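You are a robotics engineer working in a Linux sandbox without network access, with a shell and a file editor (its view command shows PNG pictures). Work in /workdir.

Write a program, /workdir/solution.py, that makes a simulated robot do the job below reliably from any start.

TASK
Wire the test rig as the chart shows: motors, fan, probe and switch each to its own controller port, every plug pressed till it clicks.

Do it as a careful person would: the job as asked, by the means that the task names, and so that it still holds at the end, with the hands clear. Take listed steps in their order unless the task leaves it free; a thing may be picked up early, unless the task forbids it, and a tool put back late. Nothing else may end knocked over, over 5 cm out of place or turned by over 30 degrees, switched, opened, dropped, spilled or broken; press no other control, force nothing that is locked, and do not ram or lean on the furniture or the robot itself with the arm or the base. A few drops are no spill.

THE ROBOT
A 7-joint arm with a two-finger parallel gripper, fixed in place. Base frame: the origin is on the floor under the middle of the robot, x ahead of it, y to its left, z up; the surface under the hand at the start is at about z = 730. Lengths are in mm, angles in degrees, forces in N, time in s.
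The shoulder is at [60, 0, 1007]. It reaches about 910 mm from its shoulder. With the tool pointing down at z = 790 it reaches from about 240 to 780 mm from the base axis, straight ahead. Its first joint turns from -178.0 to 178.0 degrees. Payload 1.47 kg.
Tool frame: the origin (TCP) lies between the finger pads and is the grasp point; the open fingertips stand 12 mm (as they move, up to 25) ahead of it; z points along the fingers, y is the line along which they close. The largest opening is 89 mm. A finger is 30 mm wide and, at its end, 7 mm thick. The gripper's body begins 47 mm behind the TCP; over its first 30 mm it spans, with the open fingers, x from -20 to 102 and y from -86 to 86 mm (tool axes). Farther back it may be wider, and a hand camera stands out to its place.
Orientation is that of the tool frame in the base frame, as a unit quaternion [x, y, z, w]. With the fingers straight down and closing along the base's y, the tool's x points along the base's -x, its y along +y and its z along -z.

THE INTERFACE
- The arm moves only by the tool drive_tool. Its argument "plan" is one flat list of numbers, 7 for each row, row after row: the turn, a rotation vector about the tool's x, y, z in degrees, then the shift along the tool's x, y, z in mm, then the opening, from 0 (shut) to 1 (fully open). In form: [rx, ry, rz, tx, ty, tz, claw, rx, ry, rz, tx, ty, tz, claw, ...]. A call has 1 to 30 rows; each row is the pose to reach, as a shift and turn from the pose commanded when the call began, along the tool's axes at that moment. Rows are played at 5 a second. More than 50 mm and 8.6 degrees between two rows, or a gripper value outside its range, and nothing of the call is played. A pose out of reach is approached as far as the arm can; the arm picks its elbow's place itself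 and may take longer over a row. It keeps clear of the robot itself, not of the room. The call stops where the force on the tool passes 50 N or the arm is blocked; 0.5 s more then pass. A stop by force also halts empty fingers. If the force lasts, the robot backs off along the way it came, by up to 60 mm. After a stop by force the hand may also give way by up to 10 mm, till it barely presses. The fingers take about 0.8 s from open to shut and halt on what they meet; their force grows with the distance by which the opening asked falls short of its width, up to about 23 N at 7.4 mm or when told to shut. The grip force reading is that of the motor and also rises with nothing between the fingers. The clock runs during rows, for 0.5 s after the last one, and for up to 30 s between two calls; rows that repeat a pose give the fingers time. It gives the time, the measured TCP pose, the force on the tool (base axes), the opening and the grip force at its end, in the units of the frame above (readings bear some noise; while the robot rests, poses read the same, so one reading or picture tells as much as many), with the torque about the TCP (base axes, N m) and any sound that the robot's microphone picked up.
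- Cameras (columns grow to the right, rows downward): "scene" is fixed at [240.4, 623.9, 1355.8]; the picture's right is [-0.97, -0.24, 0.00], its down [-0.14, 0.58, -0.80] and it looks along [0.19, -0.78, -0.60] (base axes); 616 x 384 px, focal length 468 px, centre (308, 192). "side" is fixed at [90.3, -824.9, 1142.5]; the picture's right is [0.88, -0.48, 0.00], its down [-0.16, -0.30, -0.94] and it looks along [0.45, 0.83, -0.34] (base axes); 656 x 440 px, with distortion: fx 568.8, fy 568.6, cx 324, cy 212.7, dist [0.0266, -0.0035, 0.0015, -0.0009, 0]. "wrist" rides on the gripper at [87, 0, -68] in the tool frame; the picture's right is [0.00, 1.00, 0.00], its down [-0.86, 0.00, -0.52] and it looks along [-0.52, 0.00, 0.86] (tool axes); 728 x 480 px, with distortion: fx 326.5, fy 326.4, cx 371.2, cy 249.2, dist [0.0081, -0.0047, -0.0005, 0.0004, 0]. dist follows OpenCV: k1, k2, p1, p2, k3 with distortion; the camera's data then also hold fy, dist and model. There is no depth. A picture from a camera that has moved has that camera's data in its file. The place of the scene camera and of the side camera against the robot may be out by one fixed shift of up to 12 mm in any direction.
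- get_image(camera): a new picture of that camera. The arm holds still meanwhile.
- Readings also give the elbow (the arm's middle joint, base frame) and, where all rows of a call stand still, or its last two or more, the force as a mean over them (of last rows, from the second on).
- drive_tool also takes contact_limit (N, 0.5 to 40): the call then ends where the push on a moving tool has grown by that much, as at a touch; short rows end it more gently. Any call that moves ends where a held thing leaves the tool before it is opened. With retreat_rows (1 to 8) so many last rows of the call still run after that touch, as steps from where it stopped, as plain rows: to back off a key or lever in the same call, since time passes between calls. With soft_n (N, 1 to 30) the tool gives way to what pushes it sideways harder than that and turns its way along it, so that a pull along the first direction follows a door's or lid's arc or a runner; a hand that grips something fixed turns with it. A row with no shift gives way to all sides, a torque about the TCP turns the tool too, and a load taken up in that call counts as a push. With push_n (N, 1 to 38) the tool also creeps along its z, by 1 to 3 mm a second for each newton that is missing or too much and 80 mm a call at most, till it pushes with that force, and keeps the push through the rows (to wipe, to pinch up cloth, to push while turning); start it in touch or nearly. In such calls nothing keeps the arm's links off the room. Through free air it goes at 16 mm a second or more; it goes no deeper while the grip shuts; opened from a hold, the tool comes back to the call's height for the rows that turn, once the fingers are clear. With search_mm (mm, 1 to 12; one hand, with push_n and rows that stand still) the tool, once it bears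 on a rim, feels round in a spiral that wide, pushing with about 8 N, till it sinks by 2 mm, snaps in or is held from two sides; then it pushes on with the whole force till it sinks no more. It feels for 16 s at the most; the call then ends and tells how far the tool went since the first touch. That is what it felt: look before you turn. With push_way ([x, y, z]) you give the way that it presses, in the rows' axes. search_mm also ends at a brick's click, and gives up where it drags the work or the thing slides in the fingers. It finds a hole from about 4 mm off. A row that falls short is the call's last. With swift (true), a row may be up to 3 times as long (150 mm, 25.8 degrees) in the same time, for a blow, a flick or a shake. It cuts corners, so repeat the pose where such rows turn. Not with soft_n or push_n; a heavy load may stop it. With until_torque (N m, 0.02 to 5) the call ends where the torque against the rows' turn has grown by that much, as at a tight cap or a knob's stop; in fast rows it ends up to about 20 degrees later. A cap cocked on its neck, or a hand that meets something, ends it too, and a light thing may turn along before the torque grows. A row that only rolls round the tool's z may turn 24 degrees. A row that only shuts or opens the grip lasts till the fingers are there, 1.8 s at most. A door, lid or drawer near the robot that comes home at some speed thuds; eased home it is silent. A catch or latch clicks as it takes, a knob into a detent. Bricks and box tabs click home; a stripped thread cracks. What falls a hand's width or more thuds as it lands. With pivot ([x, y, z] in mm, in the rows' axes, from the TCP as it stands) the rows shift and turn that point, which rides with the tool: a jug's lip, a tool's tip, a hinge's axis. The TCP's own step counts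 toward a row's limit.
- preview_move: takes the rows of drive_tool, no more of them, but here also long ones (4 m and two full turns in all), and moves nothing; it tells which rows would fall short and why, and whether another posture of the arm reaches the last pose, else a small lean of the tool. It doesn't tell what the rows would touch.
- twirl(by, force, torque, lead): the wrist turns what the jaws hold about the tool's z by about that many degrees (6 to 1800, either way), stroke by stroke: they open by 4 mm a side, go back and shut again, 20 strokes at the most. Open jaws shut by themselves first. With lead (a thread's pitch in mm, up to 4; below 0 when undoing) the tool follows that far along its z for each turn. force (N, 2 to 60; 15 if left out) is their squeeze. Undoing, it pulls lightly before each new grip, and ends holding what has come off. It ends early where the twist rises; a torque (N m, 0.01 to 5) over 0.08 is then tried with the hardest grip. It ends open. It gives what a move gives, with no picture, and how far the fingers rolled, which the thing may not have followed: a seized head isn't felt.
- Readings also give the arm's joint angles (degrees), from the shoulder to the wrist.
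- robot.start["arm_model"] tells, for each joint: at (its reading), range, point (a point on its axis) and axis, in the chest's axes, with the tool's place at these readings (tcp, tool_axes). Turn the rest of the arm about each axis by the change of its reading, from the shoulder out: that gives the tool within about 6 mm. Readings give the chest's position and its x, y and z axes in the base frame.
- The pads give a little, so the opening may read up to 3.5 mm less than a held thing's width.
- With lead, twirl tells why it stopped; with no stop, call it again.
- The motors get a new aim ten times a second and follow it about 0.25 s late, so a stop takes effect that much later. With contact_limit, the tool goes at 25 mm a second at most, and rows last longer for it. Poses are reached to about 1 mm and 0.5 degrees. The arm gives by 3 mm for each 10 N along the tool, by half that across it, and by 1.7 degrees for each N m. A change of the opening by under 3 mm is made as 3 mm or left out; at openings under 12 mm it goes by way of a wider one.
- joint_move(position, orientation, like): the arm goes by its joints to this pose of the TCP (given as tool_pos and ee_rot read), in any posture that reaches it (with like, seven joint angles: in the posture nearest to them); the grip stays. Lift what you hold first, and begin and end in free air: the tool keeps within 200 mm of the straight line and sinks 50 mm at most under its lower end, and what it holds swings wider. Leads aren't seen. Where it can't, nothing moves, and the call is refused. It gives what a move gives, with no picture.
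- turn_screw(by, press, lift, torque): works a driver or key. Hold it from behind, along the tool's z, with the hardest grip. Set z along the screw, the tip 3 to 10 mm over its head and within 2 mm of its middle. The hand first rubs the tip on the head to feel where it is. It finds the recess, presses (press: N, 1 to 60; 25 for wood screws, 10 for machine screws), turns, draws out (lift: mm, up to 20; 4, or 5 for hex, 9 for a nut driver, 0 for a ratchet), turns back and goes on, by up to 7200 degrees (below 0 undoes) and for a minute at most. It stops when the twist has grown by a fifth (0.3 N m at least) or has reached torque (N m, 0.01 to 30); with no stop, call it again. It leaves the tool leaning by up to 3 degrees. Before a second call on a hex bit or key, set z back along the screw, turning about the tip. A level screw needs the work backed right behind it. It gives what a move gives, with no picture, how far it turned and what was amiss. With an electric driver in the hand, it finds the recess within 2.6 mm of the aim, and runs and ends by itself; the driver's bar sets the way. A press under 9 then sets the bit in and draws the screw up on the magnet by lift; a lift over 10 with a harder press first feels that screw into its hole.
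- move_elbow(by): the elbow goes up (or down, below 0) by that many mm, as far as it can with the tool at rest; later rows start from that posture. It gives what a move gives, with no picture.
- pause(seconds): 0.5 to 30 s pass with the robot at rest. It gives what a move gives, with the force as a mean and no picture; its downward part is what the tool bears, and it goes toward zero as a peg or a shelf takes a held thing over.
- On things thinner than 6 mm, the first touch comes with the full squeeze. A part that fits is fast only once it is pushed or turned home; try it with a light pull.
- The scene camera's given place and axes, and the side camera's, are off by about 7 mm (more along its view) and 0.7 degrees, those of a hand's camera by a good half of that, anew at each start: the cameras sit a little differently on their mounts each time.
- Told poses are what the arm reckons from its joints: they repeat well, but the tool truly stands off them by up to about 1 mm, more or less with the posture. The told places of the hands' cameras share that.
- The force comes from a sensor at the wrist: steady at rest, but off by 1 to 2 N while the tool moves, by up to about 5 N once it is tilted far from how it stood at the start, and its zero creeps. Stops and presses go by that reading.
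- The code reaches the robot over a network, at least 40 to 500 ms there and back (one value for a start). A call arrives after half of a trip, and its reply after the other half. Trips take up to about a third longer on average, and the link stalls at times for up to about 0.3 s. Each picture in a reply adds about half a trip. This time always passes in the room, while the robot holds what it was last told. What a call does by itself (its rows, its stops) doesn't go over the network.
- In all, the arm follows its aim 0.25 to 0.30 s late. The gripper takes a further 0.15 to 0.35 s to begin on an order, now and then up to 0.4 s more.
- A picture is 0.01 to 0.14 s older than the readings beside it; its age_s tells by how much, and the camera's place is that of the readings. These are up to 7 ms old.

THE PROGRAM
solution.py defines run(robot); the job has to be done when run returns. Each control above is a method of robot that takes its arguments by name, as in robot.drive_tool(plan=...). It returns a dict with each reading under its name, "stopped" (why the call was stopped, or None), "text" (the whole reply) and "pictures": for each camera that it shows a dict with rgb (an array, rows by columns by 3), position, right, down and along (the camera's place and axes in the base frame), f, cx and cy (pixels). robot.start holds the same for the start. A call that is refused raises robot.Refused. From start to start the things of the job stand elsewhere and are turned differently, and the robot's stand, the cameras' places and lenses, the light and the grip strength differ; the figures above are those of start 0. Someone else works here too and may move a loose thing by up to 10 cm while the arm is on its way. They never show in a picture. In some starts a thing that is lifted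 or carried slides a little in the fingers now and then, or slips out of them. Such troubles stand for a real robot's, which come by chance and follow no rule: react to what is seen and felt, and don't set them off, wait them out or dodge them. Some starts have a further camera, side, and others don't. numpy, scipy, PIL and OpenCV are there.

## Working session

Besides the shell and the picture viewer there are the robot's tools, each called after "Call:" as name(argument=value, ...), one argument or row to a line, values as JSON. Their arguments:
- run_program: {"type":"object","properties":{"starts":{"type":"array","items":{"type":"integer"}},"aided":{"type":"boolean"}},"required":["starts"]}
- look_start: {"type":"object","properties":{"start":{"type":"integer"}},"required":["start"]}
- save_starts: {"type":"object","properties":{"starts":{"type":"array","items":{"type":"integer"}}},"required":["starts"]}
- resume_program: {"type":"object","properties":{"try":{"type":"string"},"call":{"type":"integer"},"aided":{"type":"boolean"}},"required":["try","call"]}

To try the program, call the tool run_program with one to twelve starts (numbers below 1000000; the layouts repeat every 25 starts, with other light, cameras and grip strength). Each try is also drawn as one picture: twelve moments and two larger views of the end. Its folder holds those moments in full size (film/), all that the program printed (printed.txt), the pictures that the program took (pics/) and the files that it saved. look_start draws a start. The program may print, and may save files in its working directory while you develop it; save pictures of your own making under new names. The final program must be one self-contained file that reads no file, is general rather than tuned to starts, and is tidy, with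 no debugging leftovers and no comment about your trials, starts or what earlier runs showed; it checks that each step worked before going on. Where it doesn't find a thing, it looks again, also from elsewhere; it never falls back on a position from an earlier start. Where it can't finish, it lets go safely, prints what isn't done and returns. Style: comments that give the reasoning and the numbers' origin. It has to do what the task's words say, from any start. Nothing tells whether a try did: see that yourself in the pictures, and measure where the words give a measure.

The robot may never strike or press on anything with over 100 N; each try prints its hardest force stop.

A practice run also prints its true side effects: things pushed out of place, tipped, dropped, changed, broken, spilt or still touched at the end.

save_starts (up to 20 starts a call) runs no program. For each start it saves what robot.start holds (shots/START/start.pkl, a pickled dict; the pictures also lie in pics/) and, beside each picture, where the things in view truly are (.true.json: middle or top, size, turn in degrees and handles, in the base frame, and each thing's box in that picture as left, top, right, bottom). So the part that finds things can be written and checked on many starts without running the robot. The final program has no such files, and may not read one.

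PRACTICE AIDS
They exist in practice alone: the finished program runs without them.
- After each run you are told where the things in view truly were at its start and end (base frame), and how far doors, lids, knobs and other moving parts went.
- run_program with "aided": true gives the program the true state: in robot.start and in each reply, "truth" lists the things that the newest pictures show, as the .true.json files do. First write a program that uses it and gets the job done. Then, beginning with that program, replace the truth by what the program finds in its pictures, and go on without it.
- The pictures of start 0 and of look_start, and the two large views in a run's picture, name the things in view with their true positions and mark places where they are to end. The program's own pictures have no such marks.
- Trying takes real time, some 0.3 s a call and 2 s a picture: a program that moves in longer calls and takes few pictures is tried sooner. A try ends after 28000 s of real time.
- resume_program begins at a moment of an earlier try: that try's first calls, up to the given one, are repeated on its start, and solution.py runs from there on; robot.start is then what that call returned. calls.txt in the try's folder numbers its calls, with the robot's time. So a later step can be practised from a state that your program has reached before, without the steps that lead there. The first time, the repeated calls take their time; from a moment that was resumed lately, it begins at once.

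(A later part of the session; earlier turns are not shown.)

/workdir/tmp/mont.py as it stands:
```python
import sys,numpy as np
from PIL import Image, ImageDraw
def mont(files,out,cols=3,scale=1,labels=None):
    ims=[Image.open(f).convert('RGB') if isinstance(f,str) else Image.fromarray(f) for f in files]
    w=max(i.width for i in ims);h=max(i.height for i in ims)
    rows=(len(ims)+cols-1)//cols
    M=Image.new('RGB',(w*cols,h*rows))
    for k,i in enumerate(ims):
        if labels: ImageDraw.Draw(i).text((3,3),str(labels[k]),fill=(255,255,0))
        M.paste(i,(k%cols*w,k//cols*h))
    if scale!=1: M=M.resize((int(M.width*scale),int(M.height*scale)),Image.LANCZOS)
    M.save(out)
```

View /workdir/tmp/a.png

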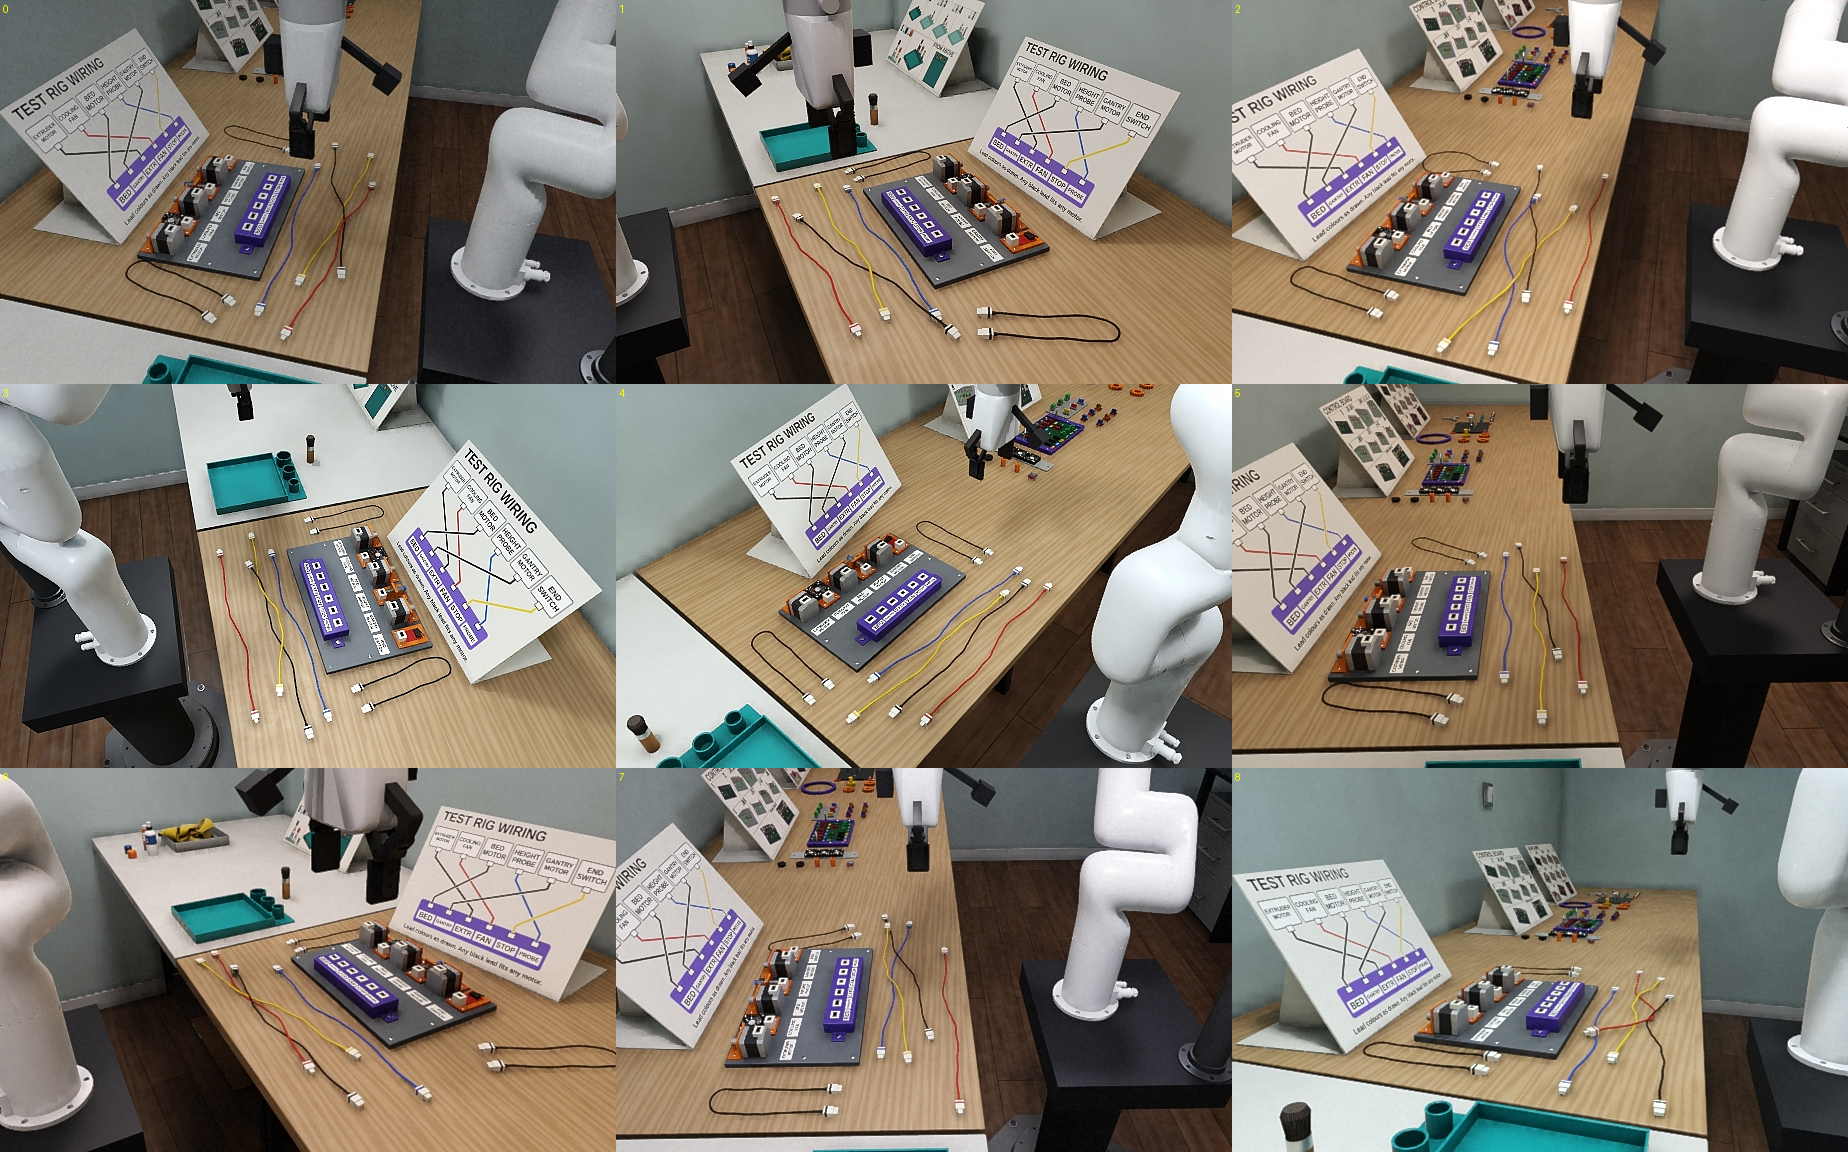

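View /workdir/tmp/b.png

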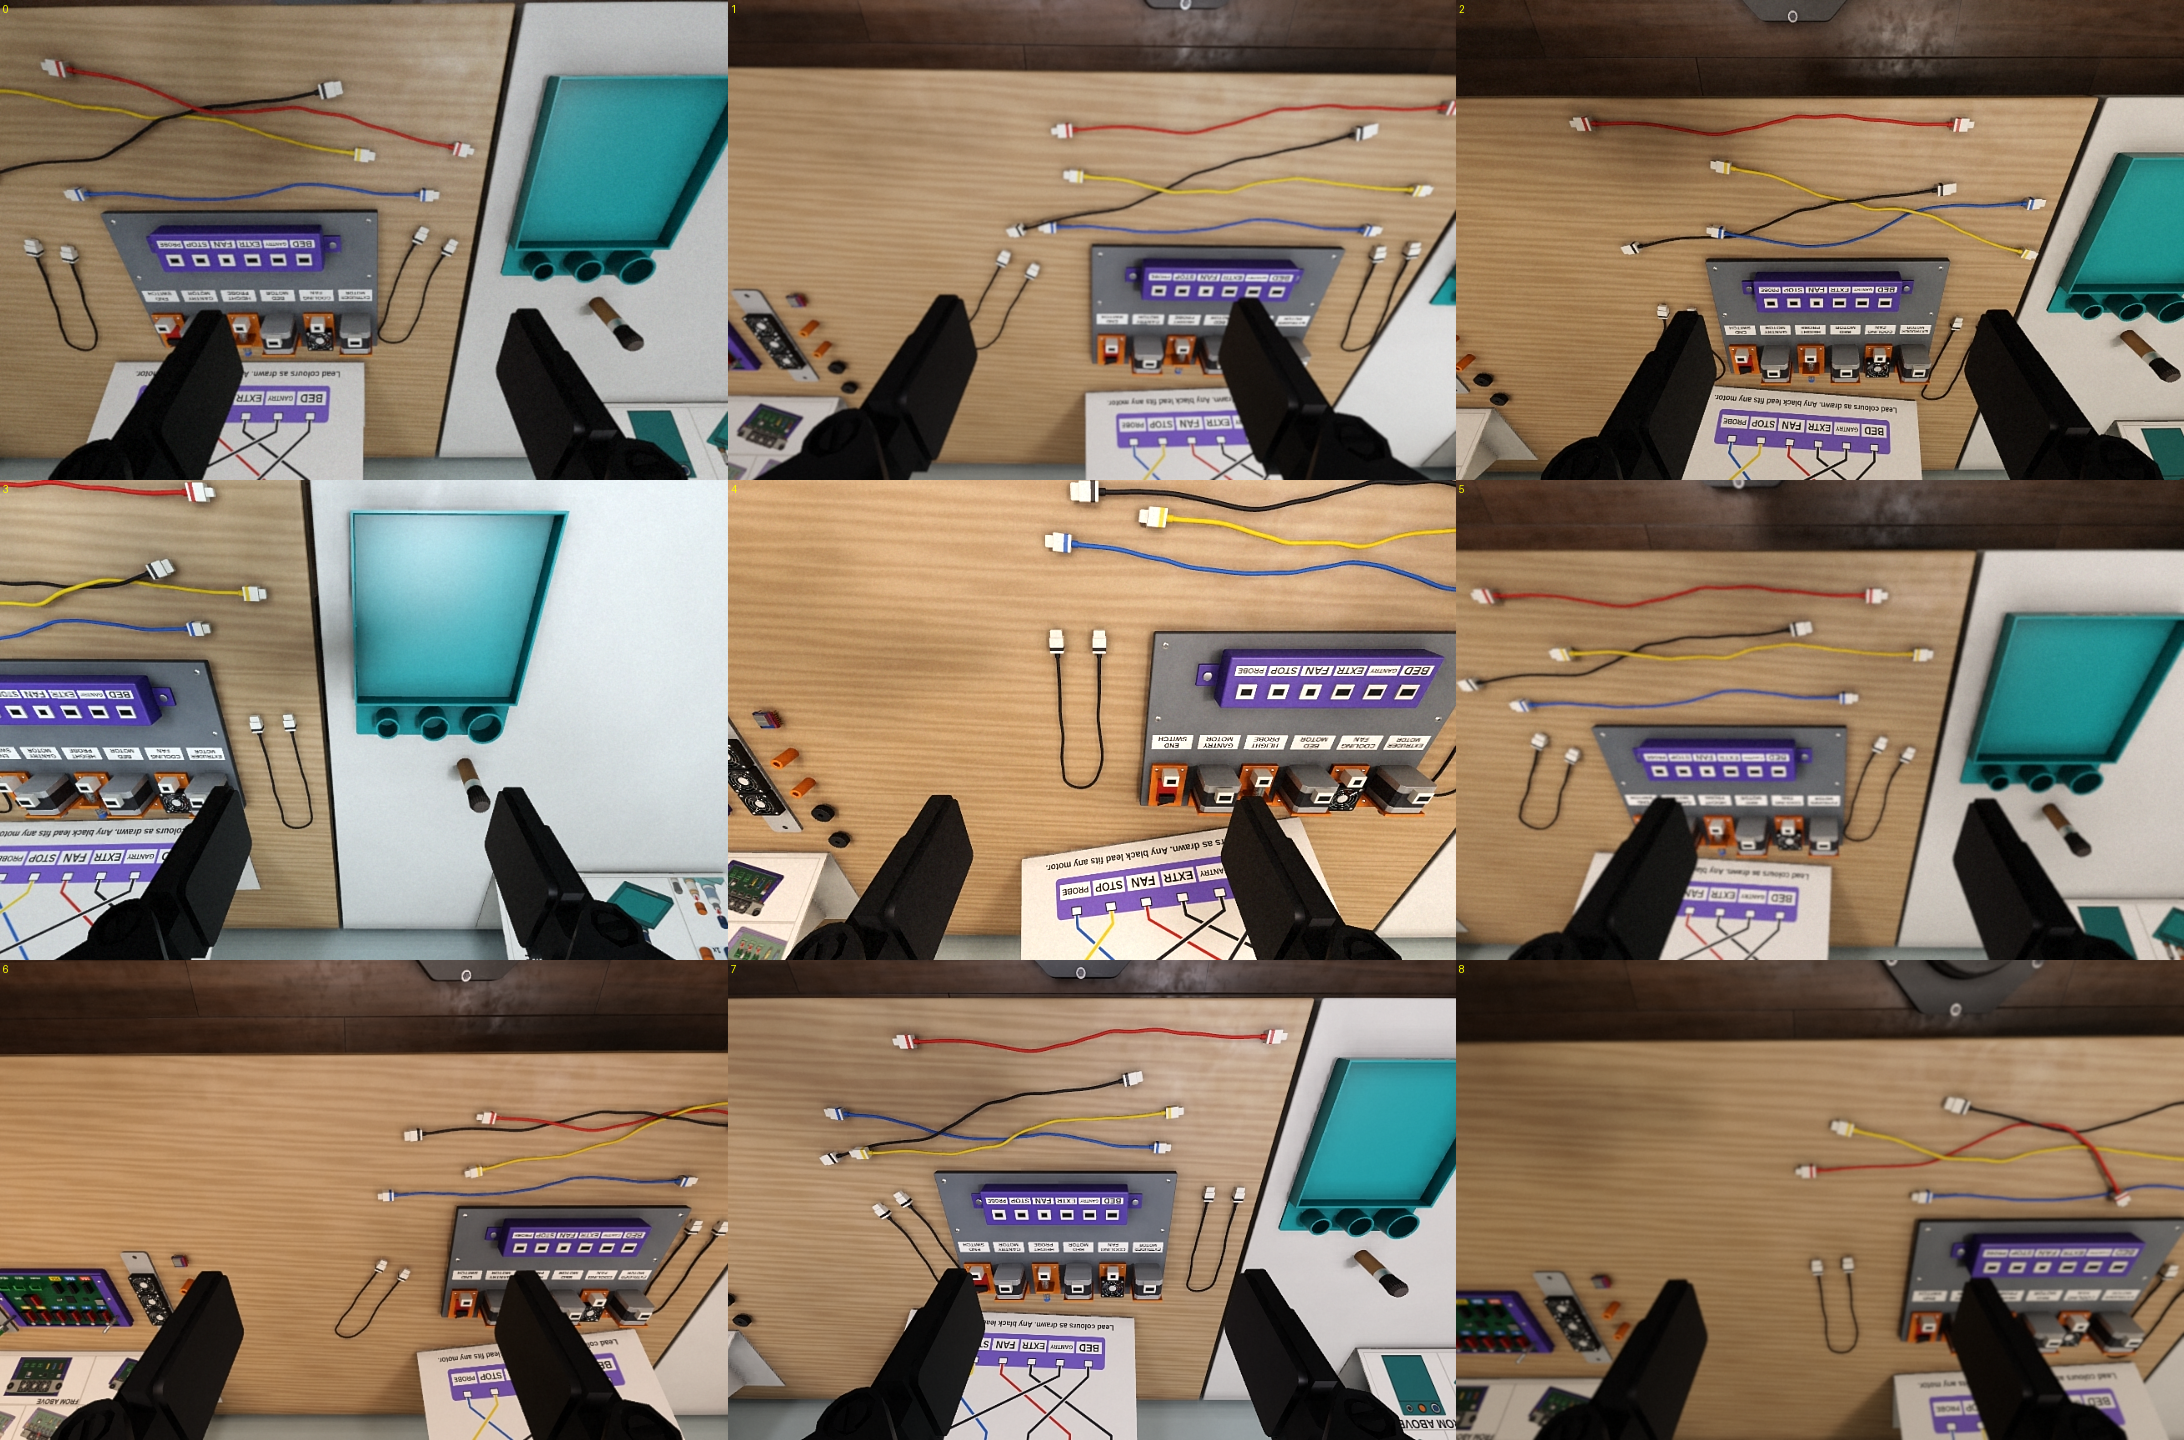

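```bash
cd /workdir/tmp; python3 -c "
from mont import *
import pickle
D=[pickle.load(open(f'../shots/{i}/start.pkl','rb')) for i in range(25)]
mont([d['pictures']['scene']['rgb'] for d in D[9:25]],'a.png',4,labels=range(9,25),scale=0.85)
"
cd ..; python3 -c "
import json
for i in range(25):
    T={}
    for c in ['scene','wrist','side']:
        for t in json.load(open(f'shots/{i}/pics/000_{c}.true.json'))['things']:
            T[(t['name'],tuple(t['centre']))]=t
    print(i,' | '.join(f\"{t['name'].split()[0][:3]} {t['centre'][0]:.0f},{t['centre'][1]:.0f},{t['centre'][2]:.0f} y{t['yaw']:.0f} t{t['tilt']}\" for t in T.values() if 'plug' in t['name']))
    if i==0: print(set(t['name'] for t in T.values()))
"
```

```text
0 mot 503,201,735 y-115 t90 | mot 485,161,735 y-115 t90 | fan 372,200,735 y169 t90 | fan 290,-214,735 y-10 t90 | mot 312,55,735 y-169 t90 | mot 400,-357,735 y12 t90 | pro 427,166,735 y180 t90 | pro 424,-257,735 y0 t90 | mot 512,-310,735 y-104 t90 | mot 501,-353,735 y-104 t90
{'red fan lead', 'blue probe lead', 'probe lead plug', 'yellow switch lead', 'motor lead plug', 'black motor lead', 'fan lead plug'}
1 mot 553,203,735 y-81 t90 | mot 560,159,735 y-81 t90 | fan 369,155,735 y-176 t90 | fan 398,-267,735 y4 t90 | mot 396,68,735 y-162 t90 | mot 525,-335,737 y19 t80 | pro 520,131,735 y-180 t90 | pro 520,-292,735 y0 t90 | mot 594,-323,735 y-119 t90 | mot 572,-361,735 y-119 t90
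2 mot 678,335,735 y-98 t90 | mot 673,292,735 y-98 t90 | fan 367,235,735 y180 t90 | fan 365,-188,735 y0 t90 | mot 443,230,735 y-171 t90 | mot 528,-184,735 y12 t90 | pro 463,348,735 y-176 t90 | pro 503,-63,735 y-14 t89 | mot 652,-129,735 y-98 t90 | mot 646,-173,735 y-98 t90
3 mot 533,244,735 y-86 t90 | mot 536,200,735 y-86 t90 | fan 287,191,735 y-180 t90 | fan 290,-232,735 y0 t90 | mot 351,134,735 y-163 t87 | mot 380,-287,735 y3 t90 | pro 410,156,735 y-178 t90 | pro 424,-267,735 y2 t90 | mot 499,-232,735 y-82 t90 | mot 505,-276,735 y-82 t90
4 mot 522,305,735 y-93 t90 | mot 520,261,735 y-93 t90 | fan 332,200,735 y-179 t90 | fan 339,-223,735 y1 t90 | mot 384,221,735 y180 t90 | mot 382,-202,735 y0 t90 | pro 462,195,735 y174 t90 | pro 418,-226,735 y-6 t90 | mot 510,-193,735 y-90 t90 | mot 510,-237,735 y-90 t90
5 mot 596,344,735 y-113 t90 | mot 579,303,735 y-113 t90 | fan 382,281,735 y-180 t90 | fan 383,-142,735 y0 t90 | mot 417,198,735 y-170 t90 | mot 487,-218,735 y10 t90 | pro 504,255,735 y-178 t90 | pro 517,-168,735 y2 t90 | mot 600,-136,735 y-124 t90 | mot 575,-172,735 y-124 t90
6 mot 589,276,735 y-93 t90 | mot 587,232,735 y-93 t90 | fan 417,306,735 y180 t90 | fan 413,-116,735 y-4 t88 | mot 426,214,742 y175 t88 | mot 436,-207,735 y6 t90 | pro 505,181,735 y-177 t90 | pro 527,-242,735 y3 t90 | mot 684,-212,735 y-117 t90 | mot 664,-251,735 y-117 t90
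7 mot 536,253,735 y-91 t90 | mot 536,209,735 y-91 t90 | fan 327,246,735 y-179 t90 | fan 333,-177,735 y1 t90 | mot 373,85,735 y-166 t90 | mot 477,-324,735 y16 t91 | pro 460,129,735 y179 t90 | pro 415,-291,735 y-5 t90 | mot 544,-245,735 y-62 t90 | mot 565,-284,735 y-62 t90
8 mot 541,175,735 y-91 t90 | mot 540,131,735 y-91 t90 | fan 414,4,738 y131 t87 | fan 377,-377,735 y2 t90 | mot 294,203,735 y-178 t90 | mot 302,-214,735 y-13 t87 | pro 414,188,735 y180 t90 | pro 412,-235,735 y0 t90 | mot 523,-326,735 y-84 t90 | mot 528,-370,735 y-84 t90
9 mot 637,241,735 y-81 t90 | mot 643,197,735 y-81 t90 | fan 387,255,735 y-179 t90 | fan 396,-168,735 y1 t90 | mot 416,100,735 y-175 t90 | mot 453,-322,735 y5 t90 | pro 528,233,735 y179 t90 | pro 518,-190,735 y-1 t90 | mot 619,-240,735 y-62 t90 | mot 640,-279,735 y-62 t90
10 mot 545,345,735 y-110 t90 | mot 529,304,735 y-110 t90 | fan 378,227,735 y-169 t90 | fan 417,-194,735 y2 t90 | mot 363,268,735 y-179 t90 | mot 372,-155,735 y1 t90 | pro 456,242,735 y179 t90 | pro 450,-181,735 y-1 t90 | mot 533,-147,735 y-119 t90 | mot 512,-186,735 y-119 t90
11 mot 469,300,735 y-103 t90 | mot 459,257,735 y-103 t90 | fan 344,147,735 y-175 t90 | fan 356,-276,735 y1 t90 | mot 287,278,735 y-175 t90 | mot 327,-145,735 y8 t90 | pro 420,231,735 y-180 t90 | pro 420,-192,735 y0 t90 | mot 603,-168,735 y-95 t90 | mot 599,-211,735 y-95 t90
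12 mot 641,279,735 y-107 t90 | mot 629,237,735 y-107 t90 | fan 416,152,735 y144 t89 | fan 376,-249,735 y3 t90 | mot 336,295,735 y-174 t90 | mot 347,-126,735 y-6 t87 | pro 478,241,735 y177 t90 | pro 458,-182,735 y-3 t90 | mot 583,-170,735 y-109 t90 | mot 569,-212,735 y-109 t90
13 mot 540,249,735 y-83 t90 | mot 545,205,735 y-83 t90 | fan 234,187,735 y-180 t90 | fan 237,-236,735 y0 t90 | mot 292,219,735 y178 t90 | mot 278,-204,735 y-2 t90 | pro 364,124,735 y174 t90 | pro 316,-297,735 y-2 t90 | mot 481,-265,735 y-126 t90 | mot 456,-301,735 y-126 t90
14 mot 452,194,735 y-81 t90 | mot 459,150,735 y-81 t90 | fan 271,85,735 y179 t90 | fan 265,-338,735 y-1 t90 | mot 375,50,735 y126 t90 | mot 316,-316,735 y24 t90 | pro 415,78,735 y176 t90 | pro 387,-344,735 y-4 t90 | mot 480,-297,735 y-105 t90 | mot 469,-340,735 y-105 t90
15 mot 589,345,735 y-122 t90 | mot 566,307,735 y-122 t90 | fan 338,346,735 y180 t90 | fan 319,-73,735 y-5 t90 | mot 371,255,735 y176 t90 | mot 333,-164,735 y-5 t90 | pro 471,221,735 y176 t90 | pro 424,-198,735 y-3 t90 | mot 514,-144,735 y-108 t90 | mot 500,-186,735 y-108 t90
16 mot 530,280,735 y-118 t90 | mot 510,241,735 y-118 t90 | fan 221,171,735 y-175 t90 | fan 261,-250,735 y5 t90 | mot 249,295,735 y-167 t90 | mot 374,-107,735 y22 t90 | pro 363,188,735 y172 t90 | pro 301,-229,735 y-9 t90 | mot 497,-177,735 y-58 t90 | mot 520,-215,735 y-58 t90
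17 mot 445,309,735 y-96 t90 | mot 440,265,735 y-96 t90 | fan 189,145,735 y-158 t90 | fan 288,-266,735 y10 t90 | mot 228,271,735 y-171 t90 | mot 293,-147,735 y10 t90 | pro 349,222,735 y-170 t88 | pro 358,-201,735 y0 t90 | mot 526,-184,735 y-99 t90 | mot 519,-227,735 y-99 t90
18 mot 626,295,735 y-94 t90 | mot 623,251,735 y-94 t90 | fan 388,218,735 y-179 t90 | fan 398,-205,735 y1 t90 | mot 410,172,735 y-173 t90 | mot 464,-247,735 y7 t90 | pro 505,169,735 y-179 t90 | pro 510,-254,735 y1 t90 | mot 654,-220,735 y-100 t90 | mot 647,-263,735 y-100 t90
19 mot 496,187,735 y-91 t90 | mot 495,143,735 y-91 t90 | fan 267,146,735 y-178 t90 | fan 281,-277,735 y2 t90 | mot 300,88,735 y180 t90 | mot 298,-335,735 y0 t90 | pro 476,83,747 y148 t90 | pro 389,-317,735 y6 t90 | mot 483,-305,735 y-97 t90 | mot 478,-349,735 y-97 t90
20 mot 485,290,735 y-86 t90 | mot 487,246,735 y-86 t90 | fan 226,255,735 y-177 t90 | fan 248,-168,735 y3 t90 | mot 285,208,735 y-179 t90 | mot 293,-215,735 y1 t90 | pro 356,217,735 y-176 t90 | pro 388,-204,735 y4 t90 | mot 470,-205,735 y-92 t90 | mot 469,-249,735 y-92 t90
21 mot 615,348,735 y-90 t90 | mot 615,304,735 y-90 t90 | fan 282,279,735 y178 t90 | fan 270,-144,735 y-2 t90 | mot 319,255,735 y-174 t90 | mot 339,-167,735 y0 t90 | pro 398,251,735 y-175 t90 | pro 436,-170,735 y5 t90 | mot 611,-111,735 y-86 t90 | mot 614,-155,735 y-86 t90
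22 mot 575,309,735 y-92 t90 | mot 574,265,735 y-92 t90 | fan 395,287,735 y179 t90 | fan 390,-136,735 y-1 t90 | mot 425,119,735 y-163 t90 | mot 542,-283,735 y6 t90 | pro 516,175,735 y-175 t90 | pro 487,-243,735 y-11 t90 | mot 701,-173,735 y-86 t90 | mot 704,-217,735 y-86 t90
23 mot 463,256,735 y-90 t90 | mot 464,212,735 y-90 t90 | fan 270,236,735 y176 t90 | fan 239,-187,735 y-4 t90 | mot 281,87,735 y176 t90 | mot 279,-335,735 y4 t90 | pro 369,147,735 y179 t90 | pro 360,-276,735 y-1 t90 | mot 454,-269,735 y-73 t90 | mot 467,-311,735 y-73 t90
24 mot 480,281,735 y-96 t90 | mot 475,237,735 y-96 t90 | fan 216,184,735 y-174 t90 | fan 260,-236,735 y6 t90 | mot 256,144,735 y-170 t90 | mot 333,-272,735 y10 t90 | pro 359,164,735 y-176 t90 | pro 387,-258,735 y4 t90 | mot 480,-186,735 y-71 t90 | mot 494,-227,735 y-71 t90
```

View /workdir/tmp/a.png

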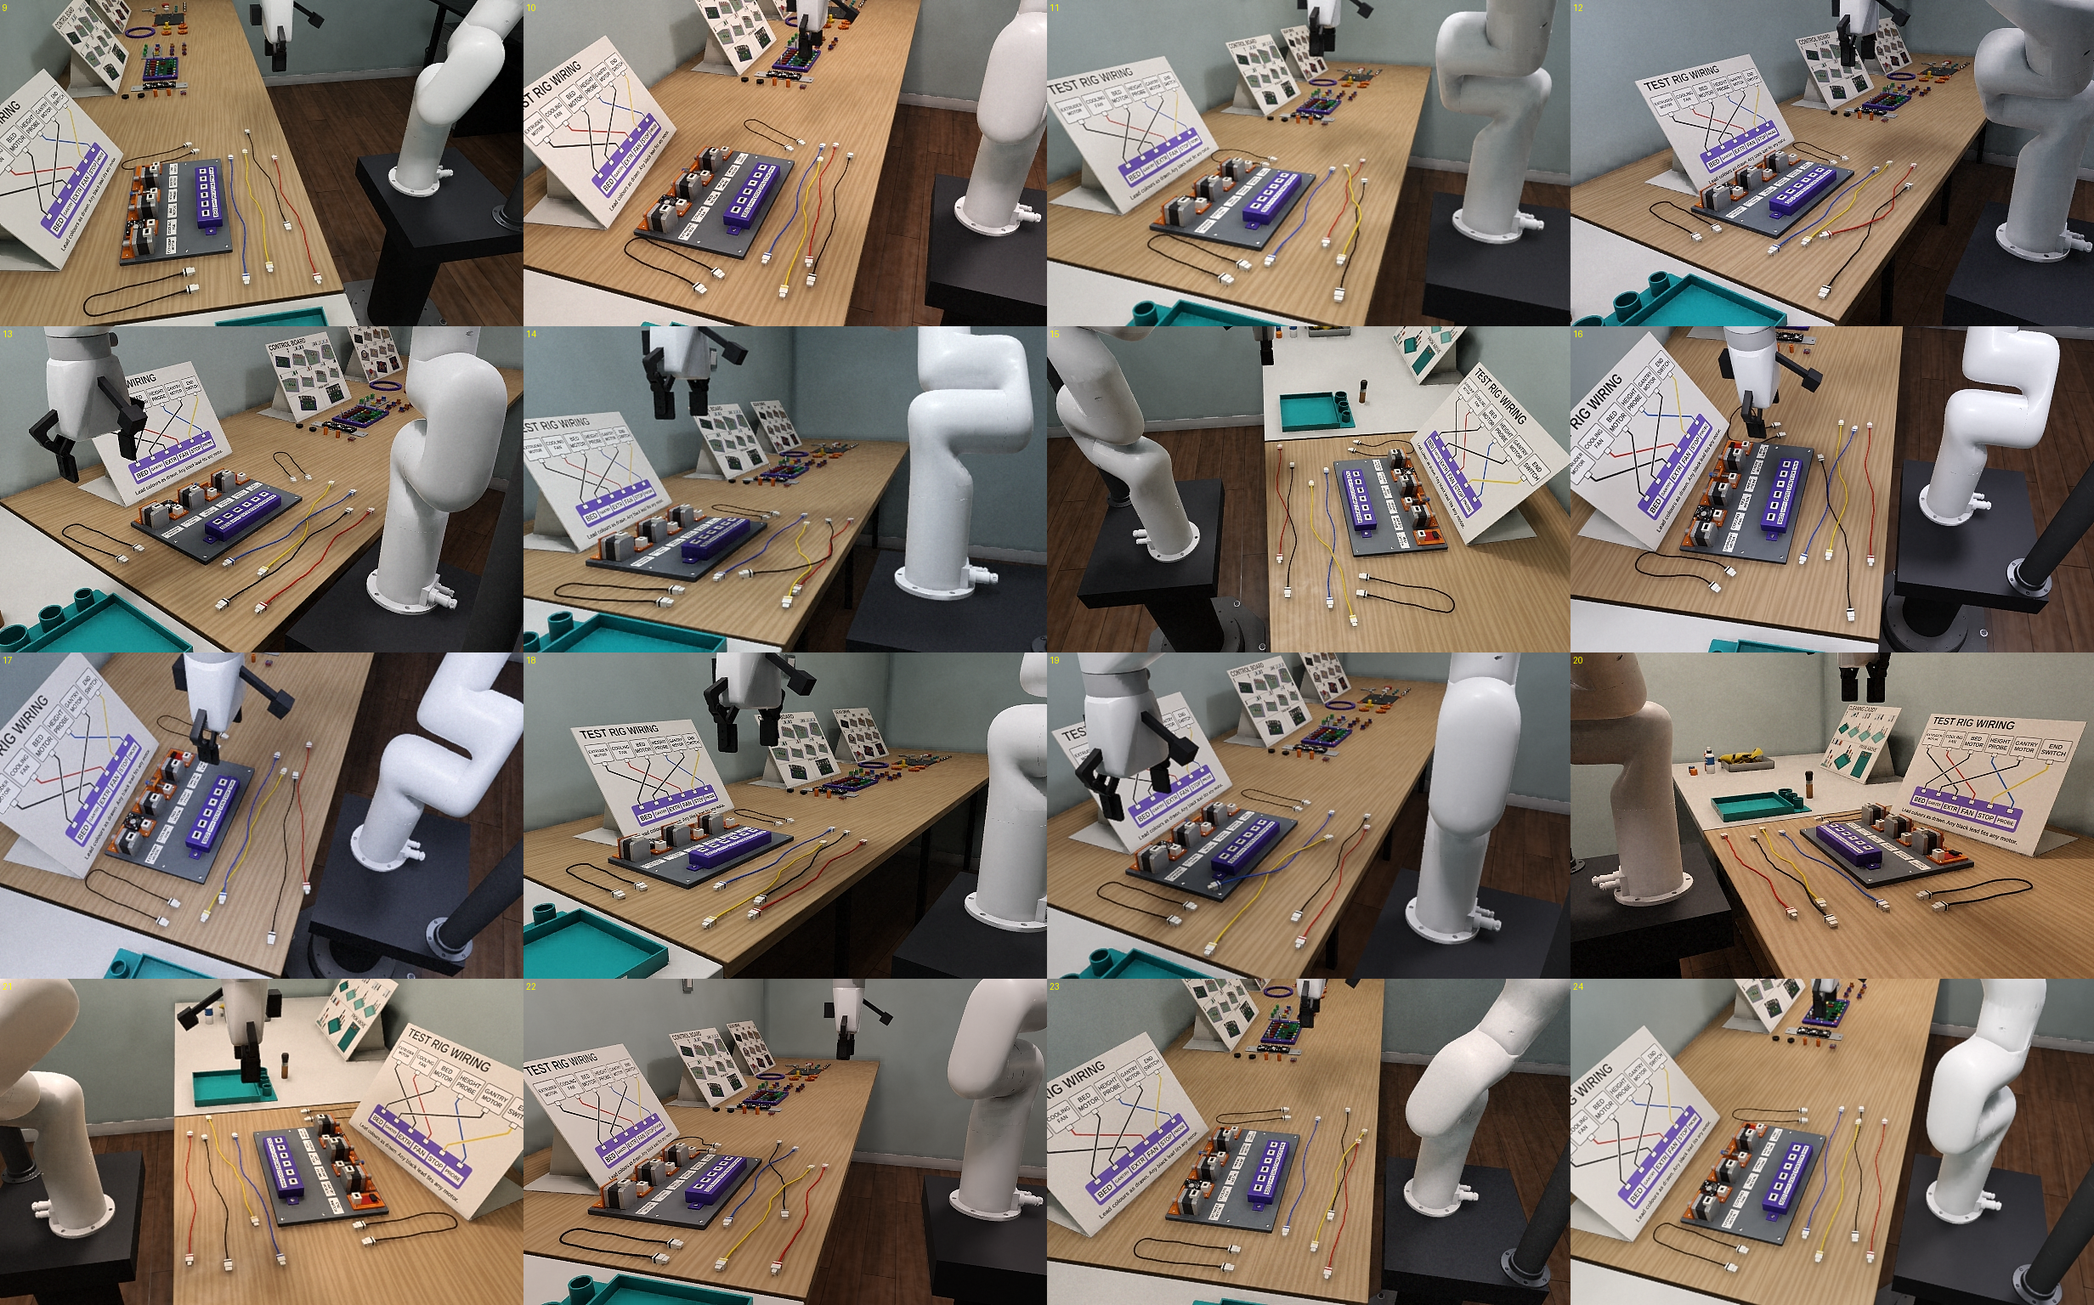

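```bash
cd /workdir; cat > lib0.py <<'E'
import numpy as np, cv2, pickle, time
from scipy.spatial.transform import Rotation as Rot
def V(*a): return np.array(a,float)
def unit(v): return v/np.linalg.norm(v)
def frame(z,x):
    z=unit(np.array(z,float)); x=np.array(x,float); x=unit(x-z*(x@z))
    return np.c_[x,np.cross(z,x),z]
DOWN=frame([0,0,-1],[-1,0,0])
class Arm:
    def __init__(s,robot):
        s.r=robot; s.last=robot.start; s.sync(); s.claw=min(1,s.last['opening']/89); s.n=0
    def meas(s):
        return np.array(s.last['tool_pos'],float),Rot.from_quat(s.last['ee_rot']).as_matrix()
    def sync(s): s.p,s.R=s.meas()
    def go(s,p,R=None,claw=None,step=45,rstep=8,hold=0,**kw):
        p=np.array(p,float); R=s.R if R is None else R
        if claw is not None: s.claw=claw
        while True:
            d=s.R.T@(p-s.p); rv=Rot.from_matrix(s.R.T@R).as_rotvec(degrees=True)
            n=max(1,int(np.ceil(max(np.linalg.norm(d)/step,np.linalg.norm(rv)/rstep))))
            m=min(n,30-hold)
            rows=[[*(rv*k/n),*(d*k/n),s.claw] for k in range(1,m+1)]
            rows+=[rows[-1]]*hold
            s.last=s.r.drive_tool(plan=[float(v) for r in rows for v in r],**kw)
            s.p=s.p+s.R@d*m/n; s.R=s.R@Rot.from_rotvec(rv*m/n,degrees=True).as_matrix()
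            if s.last['stopped']: print('STOP',s.last['stopped']); s.sync(); break
            if m==n: break
        mp,mR=s.meas()
        print('go',p.round(1),'err',(mp-p).round(1),round(np.degrees(Rot.from_matrix(mR.T@R).magnitude()),2),'F',s.last['contact_force'],'op',s.last['opening'],s.last['grasp_force'],'q',s.last['joint angles'])
        return s.last
    def pic(s,name,cam='wrist'):
        r=s.r.get_image(camera=cam); c=r['pictures'][cam]
        c=dict(c); c['tool_pos']=s.last['tool_pos']; c['ee_rot']=s.last['ee_rot']; c['truth']=r.get('truth'); c['opening']=s.last['opening']
        pickle.dump(c,open(f'{name}.pkl','wb')); return c
E
cat > e1.py <<'E'
def look(A,target,dist,tilt_dir,tilt,name):
    # camera axis aimed at target from direction
    h=unit(V(*tilt_dir,0)); t=np.radians(tilt)
    al=V(0,0,-1)*np.cos(t)+h*np.sin(t); dn=h*np.cos(t)+V(0,0,1)*np.sin(t)
    Rc=np.c_[np.cross(dn,al),dn,al]
    Rct=np.c_[[0,1,0],[-0.8558,0,-0.5173],[-0.5173,0,0.8558]]
    R=Rot.from_matrix(Rc@Rct.T).as_matrix()
    p=V(*target)-al*dist-R@V(87,0,-68)
    A.go(p,R); A.pic(name)
def run(robot):
    A=Arm(robot)
    r=A.go([400,0,1000],DOWN); print(r['text']); print(r.keys(), r['pictures'].keys())
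    look(A,(560,0,750),250,(1,0),0,'a1')
    look(A,(500,0,760),160,(1,0),0,'a2')
    look(A,(640,50,780),160,(1,0),10,'a3')
    look(A,(640,-80,780),160,(1,0),10,'a4')
    look(A,(560,0,760),200,(1,0),40,'a5')
    look(A,(490,180,735),150,(1,0),10,'a6')
    A.go([380,200,790],DOWN); A.pic('a7')
    A.go([372,200,765],DOWN); A.pic('a8')
    A.go([372,200,800],DOWN)
    A.go([372,200,800],DOWN,claw=0.3,hold=5);A.pic('a9')
    A.go([372,200,800],DOWN,claw=0.0,hold=5);A.pic('a10')
    A.go([260,450,1150],frame([0,0,-1],[-1,0,0])); A.pic('a11','scene')
E
cat lib0.py e1.py > solution.py
```

```text
(no output)
```

Call:
run_program(
  starts=[0],
  aided=true,
)

```text
start 0: the program ran to its end; ended at 32 s after 24 calls; force stops 0; side effects: none; picture: runs/004_start0/film.png
truly, at the start (base frame, mm): black motor lead middle [600.0, 149.0, 732.0]; motor lead plug middle [503.0, 201.0, 735.0], turned -115.0 degrees; motor lead plug middle [485.0, 161.0, 735.0], turned -115.0 degrees; red fan lead middle [331.0, -7.0, 734.0]; fan lead plug middle [372.0, 200.0, 735.0], turned 169.0 degrees; fan lead plug middle [290.0, -214.0, 735.0], turned -10.0 degrees; black motor lead middle [354.0, -152.0, 733.0]; motor lead plug middle [312.0, 55.0, 735.0], turned -169.0 degrees; motor lead plug middle [400.0, -357.0, 735.0], turned 12.0 degrees; blue probe lead middle [425.0, -45.0, 732.0]; probe lead plug middle [427.0, 166.0, 735.0], turned 180.0 degrees; probe lead plug middle [424.0, -257.0, 735.0], turned 0.0 degrees; black motor lead middle [614.0, -358.0, 732.0]; motor lead plug middle [512.0, -310.0, 735.0], turned -104.0 degrees; motor lead plug middle [501.0, -353.0, 735.0], turned -104.0 degrees; yellow switch lead middle [339.0, -120.0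, 732.0]
truly, at the end (base frame, mm): black motor lead middle [600.0, 149.0, 732.0]; motor lead plug middle [503.0, 201.0, 735.0], turned -115.0 degrees; motor lead plug middle [485.0, 161.0, 735.0], turned -115.0 degrees; red fan lead middle [331.0, -7.0, 734.0]; fan lead plug middle [372.0, 200.0, 735.0], turned 169.0 degrees; fan lead plug middle [290.0, -214.0, 735.0], turned -10.0 degrees; black motor lead middle [354.0, -152.0, 733.0]; motor lead plug middle [312.0, 55.0, 735.0], turned -169.0 degrees; motor lead plug middle [400.0, -357.0, 735.0], turned 12.0 degrees; blue probe lead middle [425.0, -45.0, 732.0]; probe lead plug middle [427.0, 166.0, 735.0], turned 180.0 degrees; probe lead plug middle [424.0, -257.0, 735.0], turned 0.0 degrees; black motor lead middle [614.0, -358.0, 732.0]; motor lead plug middle [512.0, -310.0, 735.0], turned -104.0 degrees; motor lead plug middle [501.0, -353.0, 735.0], turned -104.0 degrees; yellow switch lead middle [339.0, -120.0, 732.0]
go [ 400.    0. 1000.] err [ 0.1 -0.4  0.1] 0.2 F [0.0, -0.1, -0.1] op 88.9 0.1 q [63.4, -44.9, -48.7, 134.5, -32.4, 80.5, -149.6]
time: 1.3
tool_pos: [400.1, -0.4, 1000.1]
ee_rot: [-0.001, 1.0, 0.001, -0.001]
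contact_force: [0.0, -0.1, -0.1]
moment: [0.02, 0.0, -0.01]
opening: 88.9
grasp_force: 0.1
joint angles: [63.4, -44.9, -48.7, 134.5, -32.4, 80.5, -149.6]
elbow: [14.0, -181.0, 1238.9]
joints allow a turn about the tool's z of: [360.0, -70.0]
chest position: [0.0, 0.1, 1007.0]
chest axes: [[1.0, 0.0, 0.0], [0.0, 1.0, 0.0], [0.0, 0.0, 1.0]]
dict_keys(['stopped', 'text', 'time', 'tool_pos', 'ee_rot', 'contact_force', 'moment', 'opening', 'grasp_force', 'joint angles', 'elbow', "joints allow a turn about the tool's z of", 'chest position', 'chest axes', 'truth', 'pictures']) dict_keys([])
go [599.3   0.  896.8] err [0.  0.8 0.4] 0.25 F [0.0, -0.9, -0.7] op 88.9 0.0 q [154.0, -58.7, -124.9, 56.6, -35.1, 112.5, -161.0]
go [539.3   0.  816.8] err [0.1 0.4 0.2] 0.19 F [0.2, -1.3, -0.4] op 88.9 0.1 q [139.8, -54.3, -122.5, 86.9, -35.0, 94.3, -155.5]
go [668.8  50.  842.8] err [-0.3  0.4 -0.7] 0.24 F [0.1, -0.7, -0.5] op 88.9 0.1 q [164.7, -68.3, -125.8, 44.1, -42.3, 103.6, -160.6]
go [668.8 -80.  842.8] err [ 0.1  0.4 -0.1] 0.24 F [0.2, -0.5, -0.3] op 88.9 0.1 q [156.6, -68.2, -130.0, 40.9, -43.0, 104.6, -173.0]
go [527.9   0.  859.4] err [-0.2  0.4  0.1] 0.12 F [0.9, 0.1, 0.0] op 88.9 0.1 q [97.4, -41.9, -92.0, 130.6, -57.0, 52.9, -140.2]
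go [520.6 180.  787.9] err [-0.2  0.  -0.1] 0.24 F [0.7, -1.1, -0.6] op 88.9 0.1 q [148.5, -58.7, -113.9, 97.6, -42.3, 79.5, -132.5]
go [380. 200. 790.] err [-0.1  0.2 -0.4] 0.28 F [0.6, -0.1, -0.3] op 88.9 0.1 q [125.2, -37.7, -96.1, 143.5, -55.4, 47.8, -108.0]
go [372. 200. 765.] err [-0.1  0.1  0.4] 0.43 F [-0.1, 0.0, -0.1] op 88.9 0.1 q [129.6, -38.0, -102.2, 144.5, -59.4, 44.4, -105.1]
go [372. 200. 800.] err [-0.3  0.1  0. ] 0.16 F [0.1, -0.4, -0.4] op 88.9 0.0 q [121.5, -37.2, -91.7, 145.0, -53.7, 48.5, -108.3]
go [372. 200. 800.] err [-0.1  0.3  0.4] 0.16 F [0.3, -0.3, -0.3] op 26.3 0.2 q [121.6, -37.3, -91.7, 144.9, -53.6, 48.7, -108.4]
go [372. 200. 800.] err [-0.1  0.3  0.4] 0.16 F [0.3, -0.2, -0.3] op 0.0 18.8 q [121.6, -37.3, -91.7, 144.9, -53.6, 48.7, -108.4]
go [ 260.  450. 1150.] err [-0.5  0.1  0.6] 0.11 F [0.0, -0.3, -0.4] op 0.0 18.5 q [122.7, 11.5, -65.7, 79.8, 10.6, 95.2, -121.6]
```

```bash
cd /workdir; ls runs/004_start0 runs/004_start0/pics; cat runs/004_start0/calls.txt | head -5; cd tmp; python3 -c "
from mont import *
import pickle,glob
g=lambda n:pickle.load(open(glob.glob(f'../runs/004_start0/**/{n}.pkl',recursive=True)[0],'rb'))['rgb']
mont([g(f'a{i}') for i in (1,2,3,4,5,6)],'a.png',2,scale=1.3)
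mont([g(f'a{i}') for i in (7,8,9,10)],'b.png',2,scale=1.2)
"
```

```text
runs/004_start0:
a1.pkl
a10.pkl
a11.pkl
a2.pkl
a3.pkl
a4.pkl
a5.pkl
a6.pkl
a7.pkl
a8.pkl
a9.pkl
calls.txt
film
film.png
pics
printed.txt
solution.py

runs/004_start0/pics:
000_scene.json
000_scene.png
000_side.json
000_side.png
000_wrist.json
000_wrist.png
003_wrist.json
003_wrist.png
006_wrist.json
006_wrist.png
008_wrist.json
008_wrist.png
010_wrist.json
010_wrist.png
013_wrist.json
013_wrist.png
015_wrist.json
015_wrist.png
017_wrist.json
017_wrist.png
020_wrist.json
020_wrist.png
024_wrist.json
024_wrist.png
026_wrist.json
026_wrist.png
029_scene.json
029_scene.png
1 1.3 s drive_tool
2 3.3 s drive_tool
3 3.7 s get_image
4 5.5 s drive_tool
5 5.9 s get_image
```

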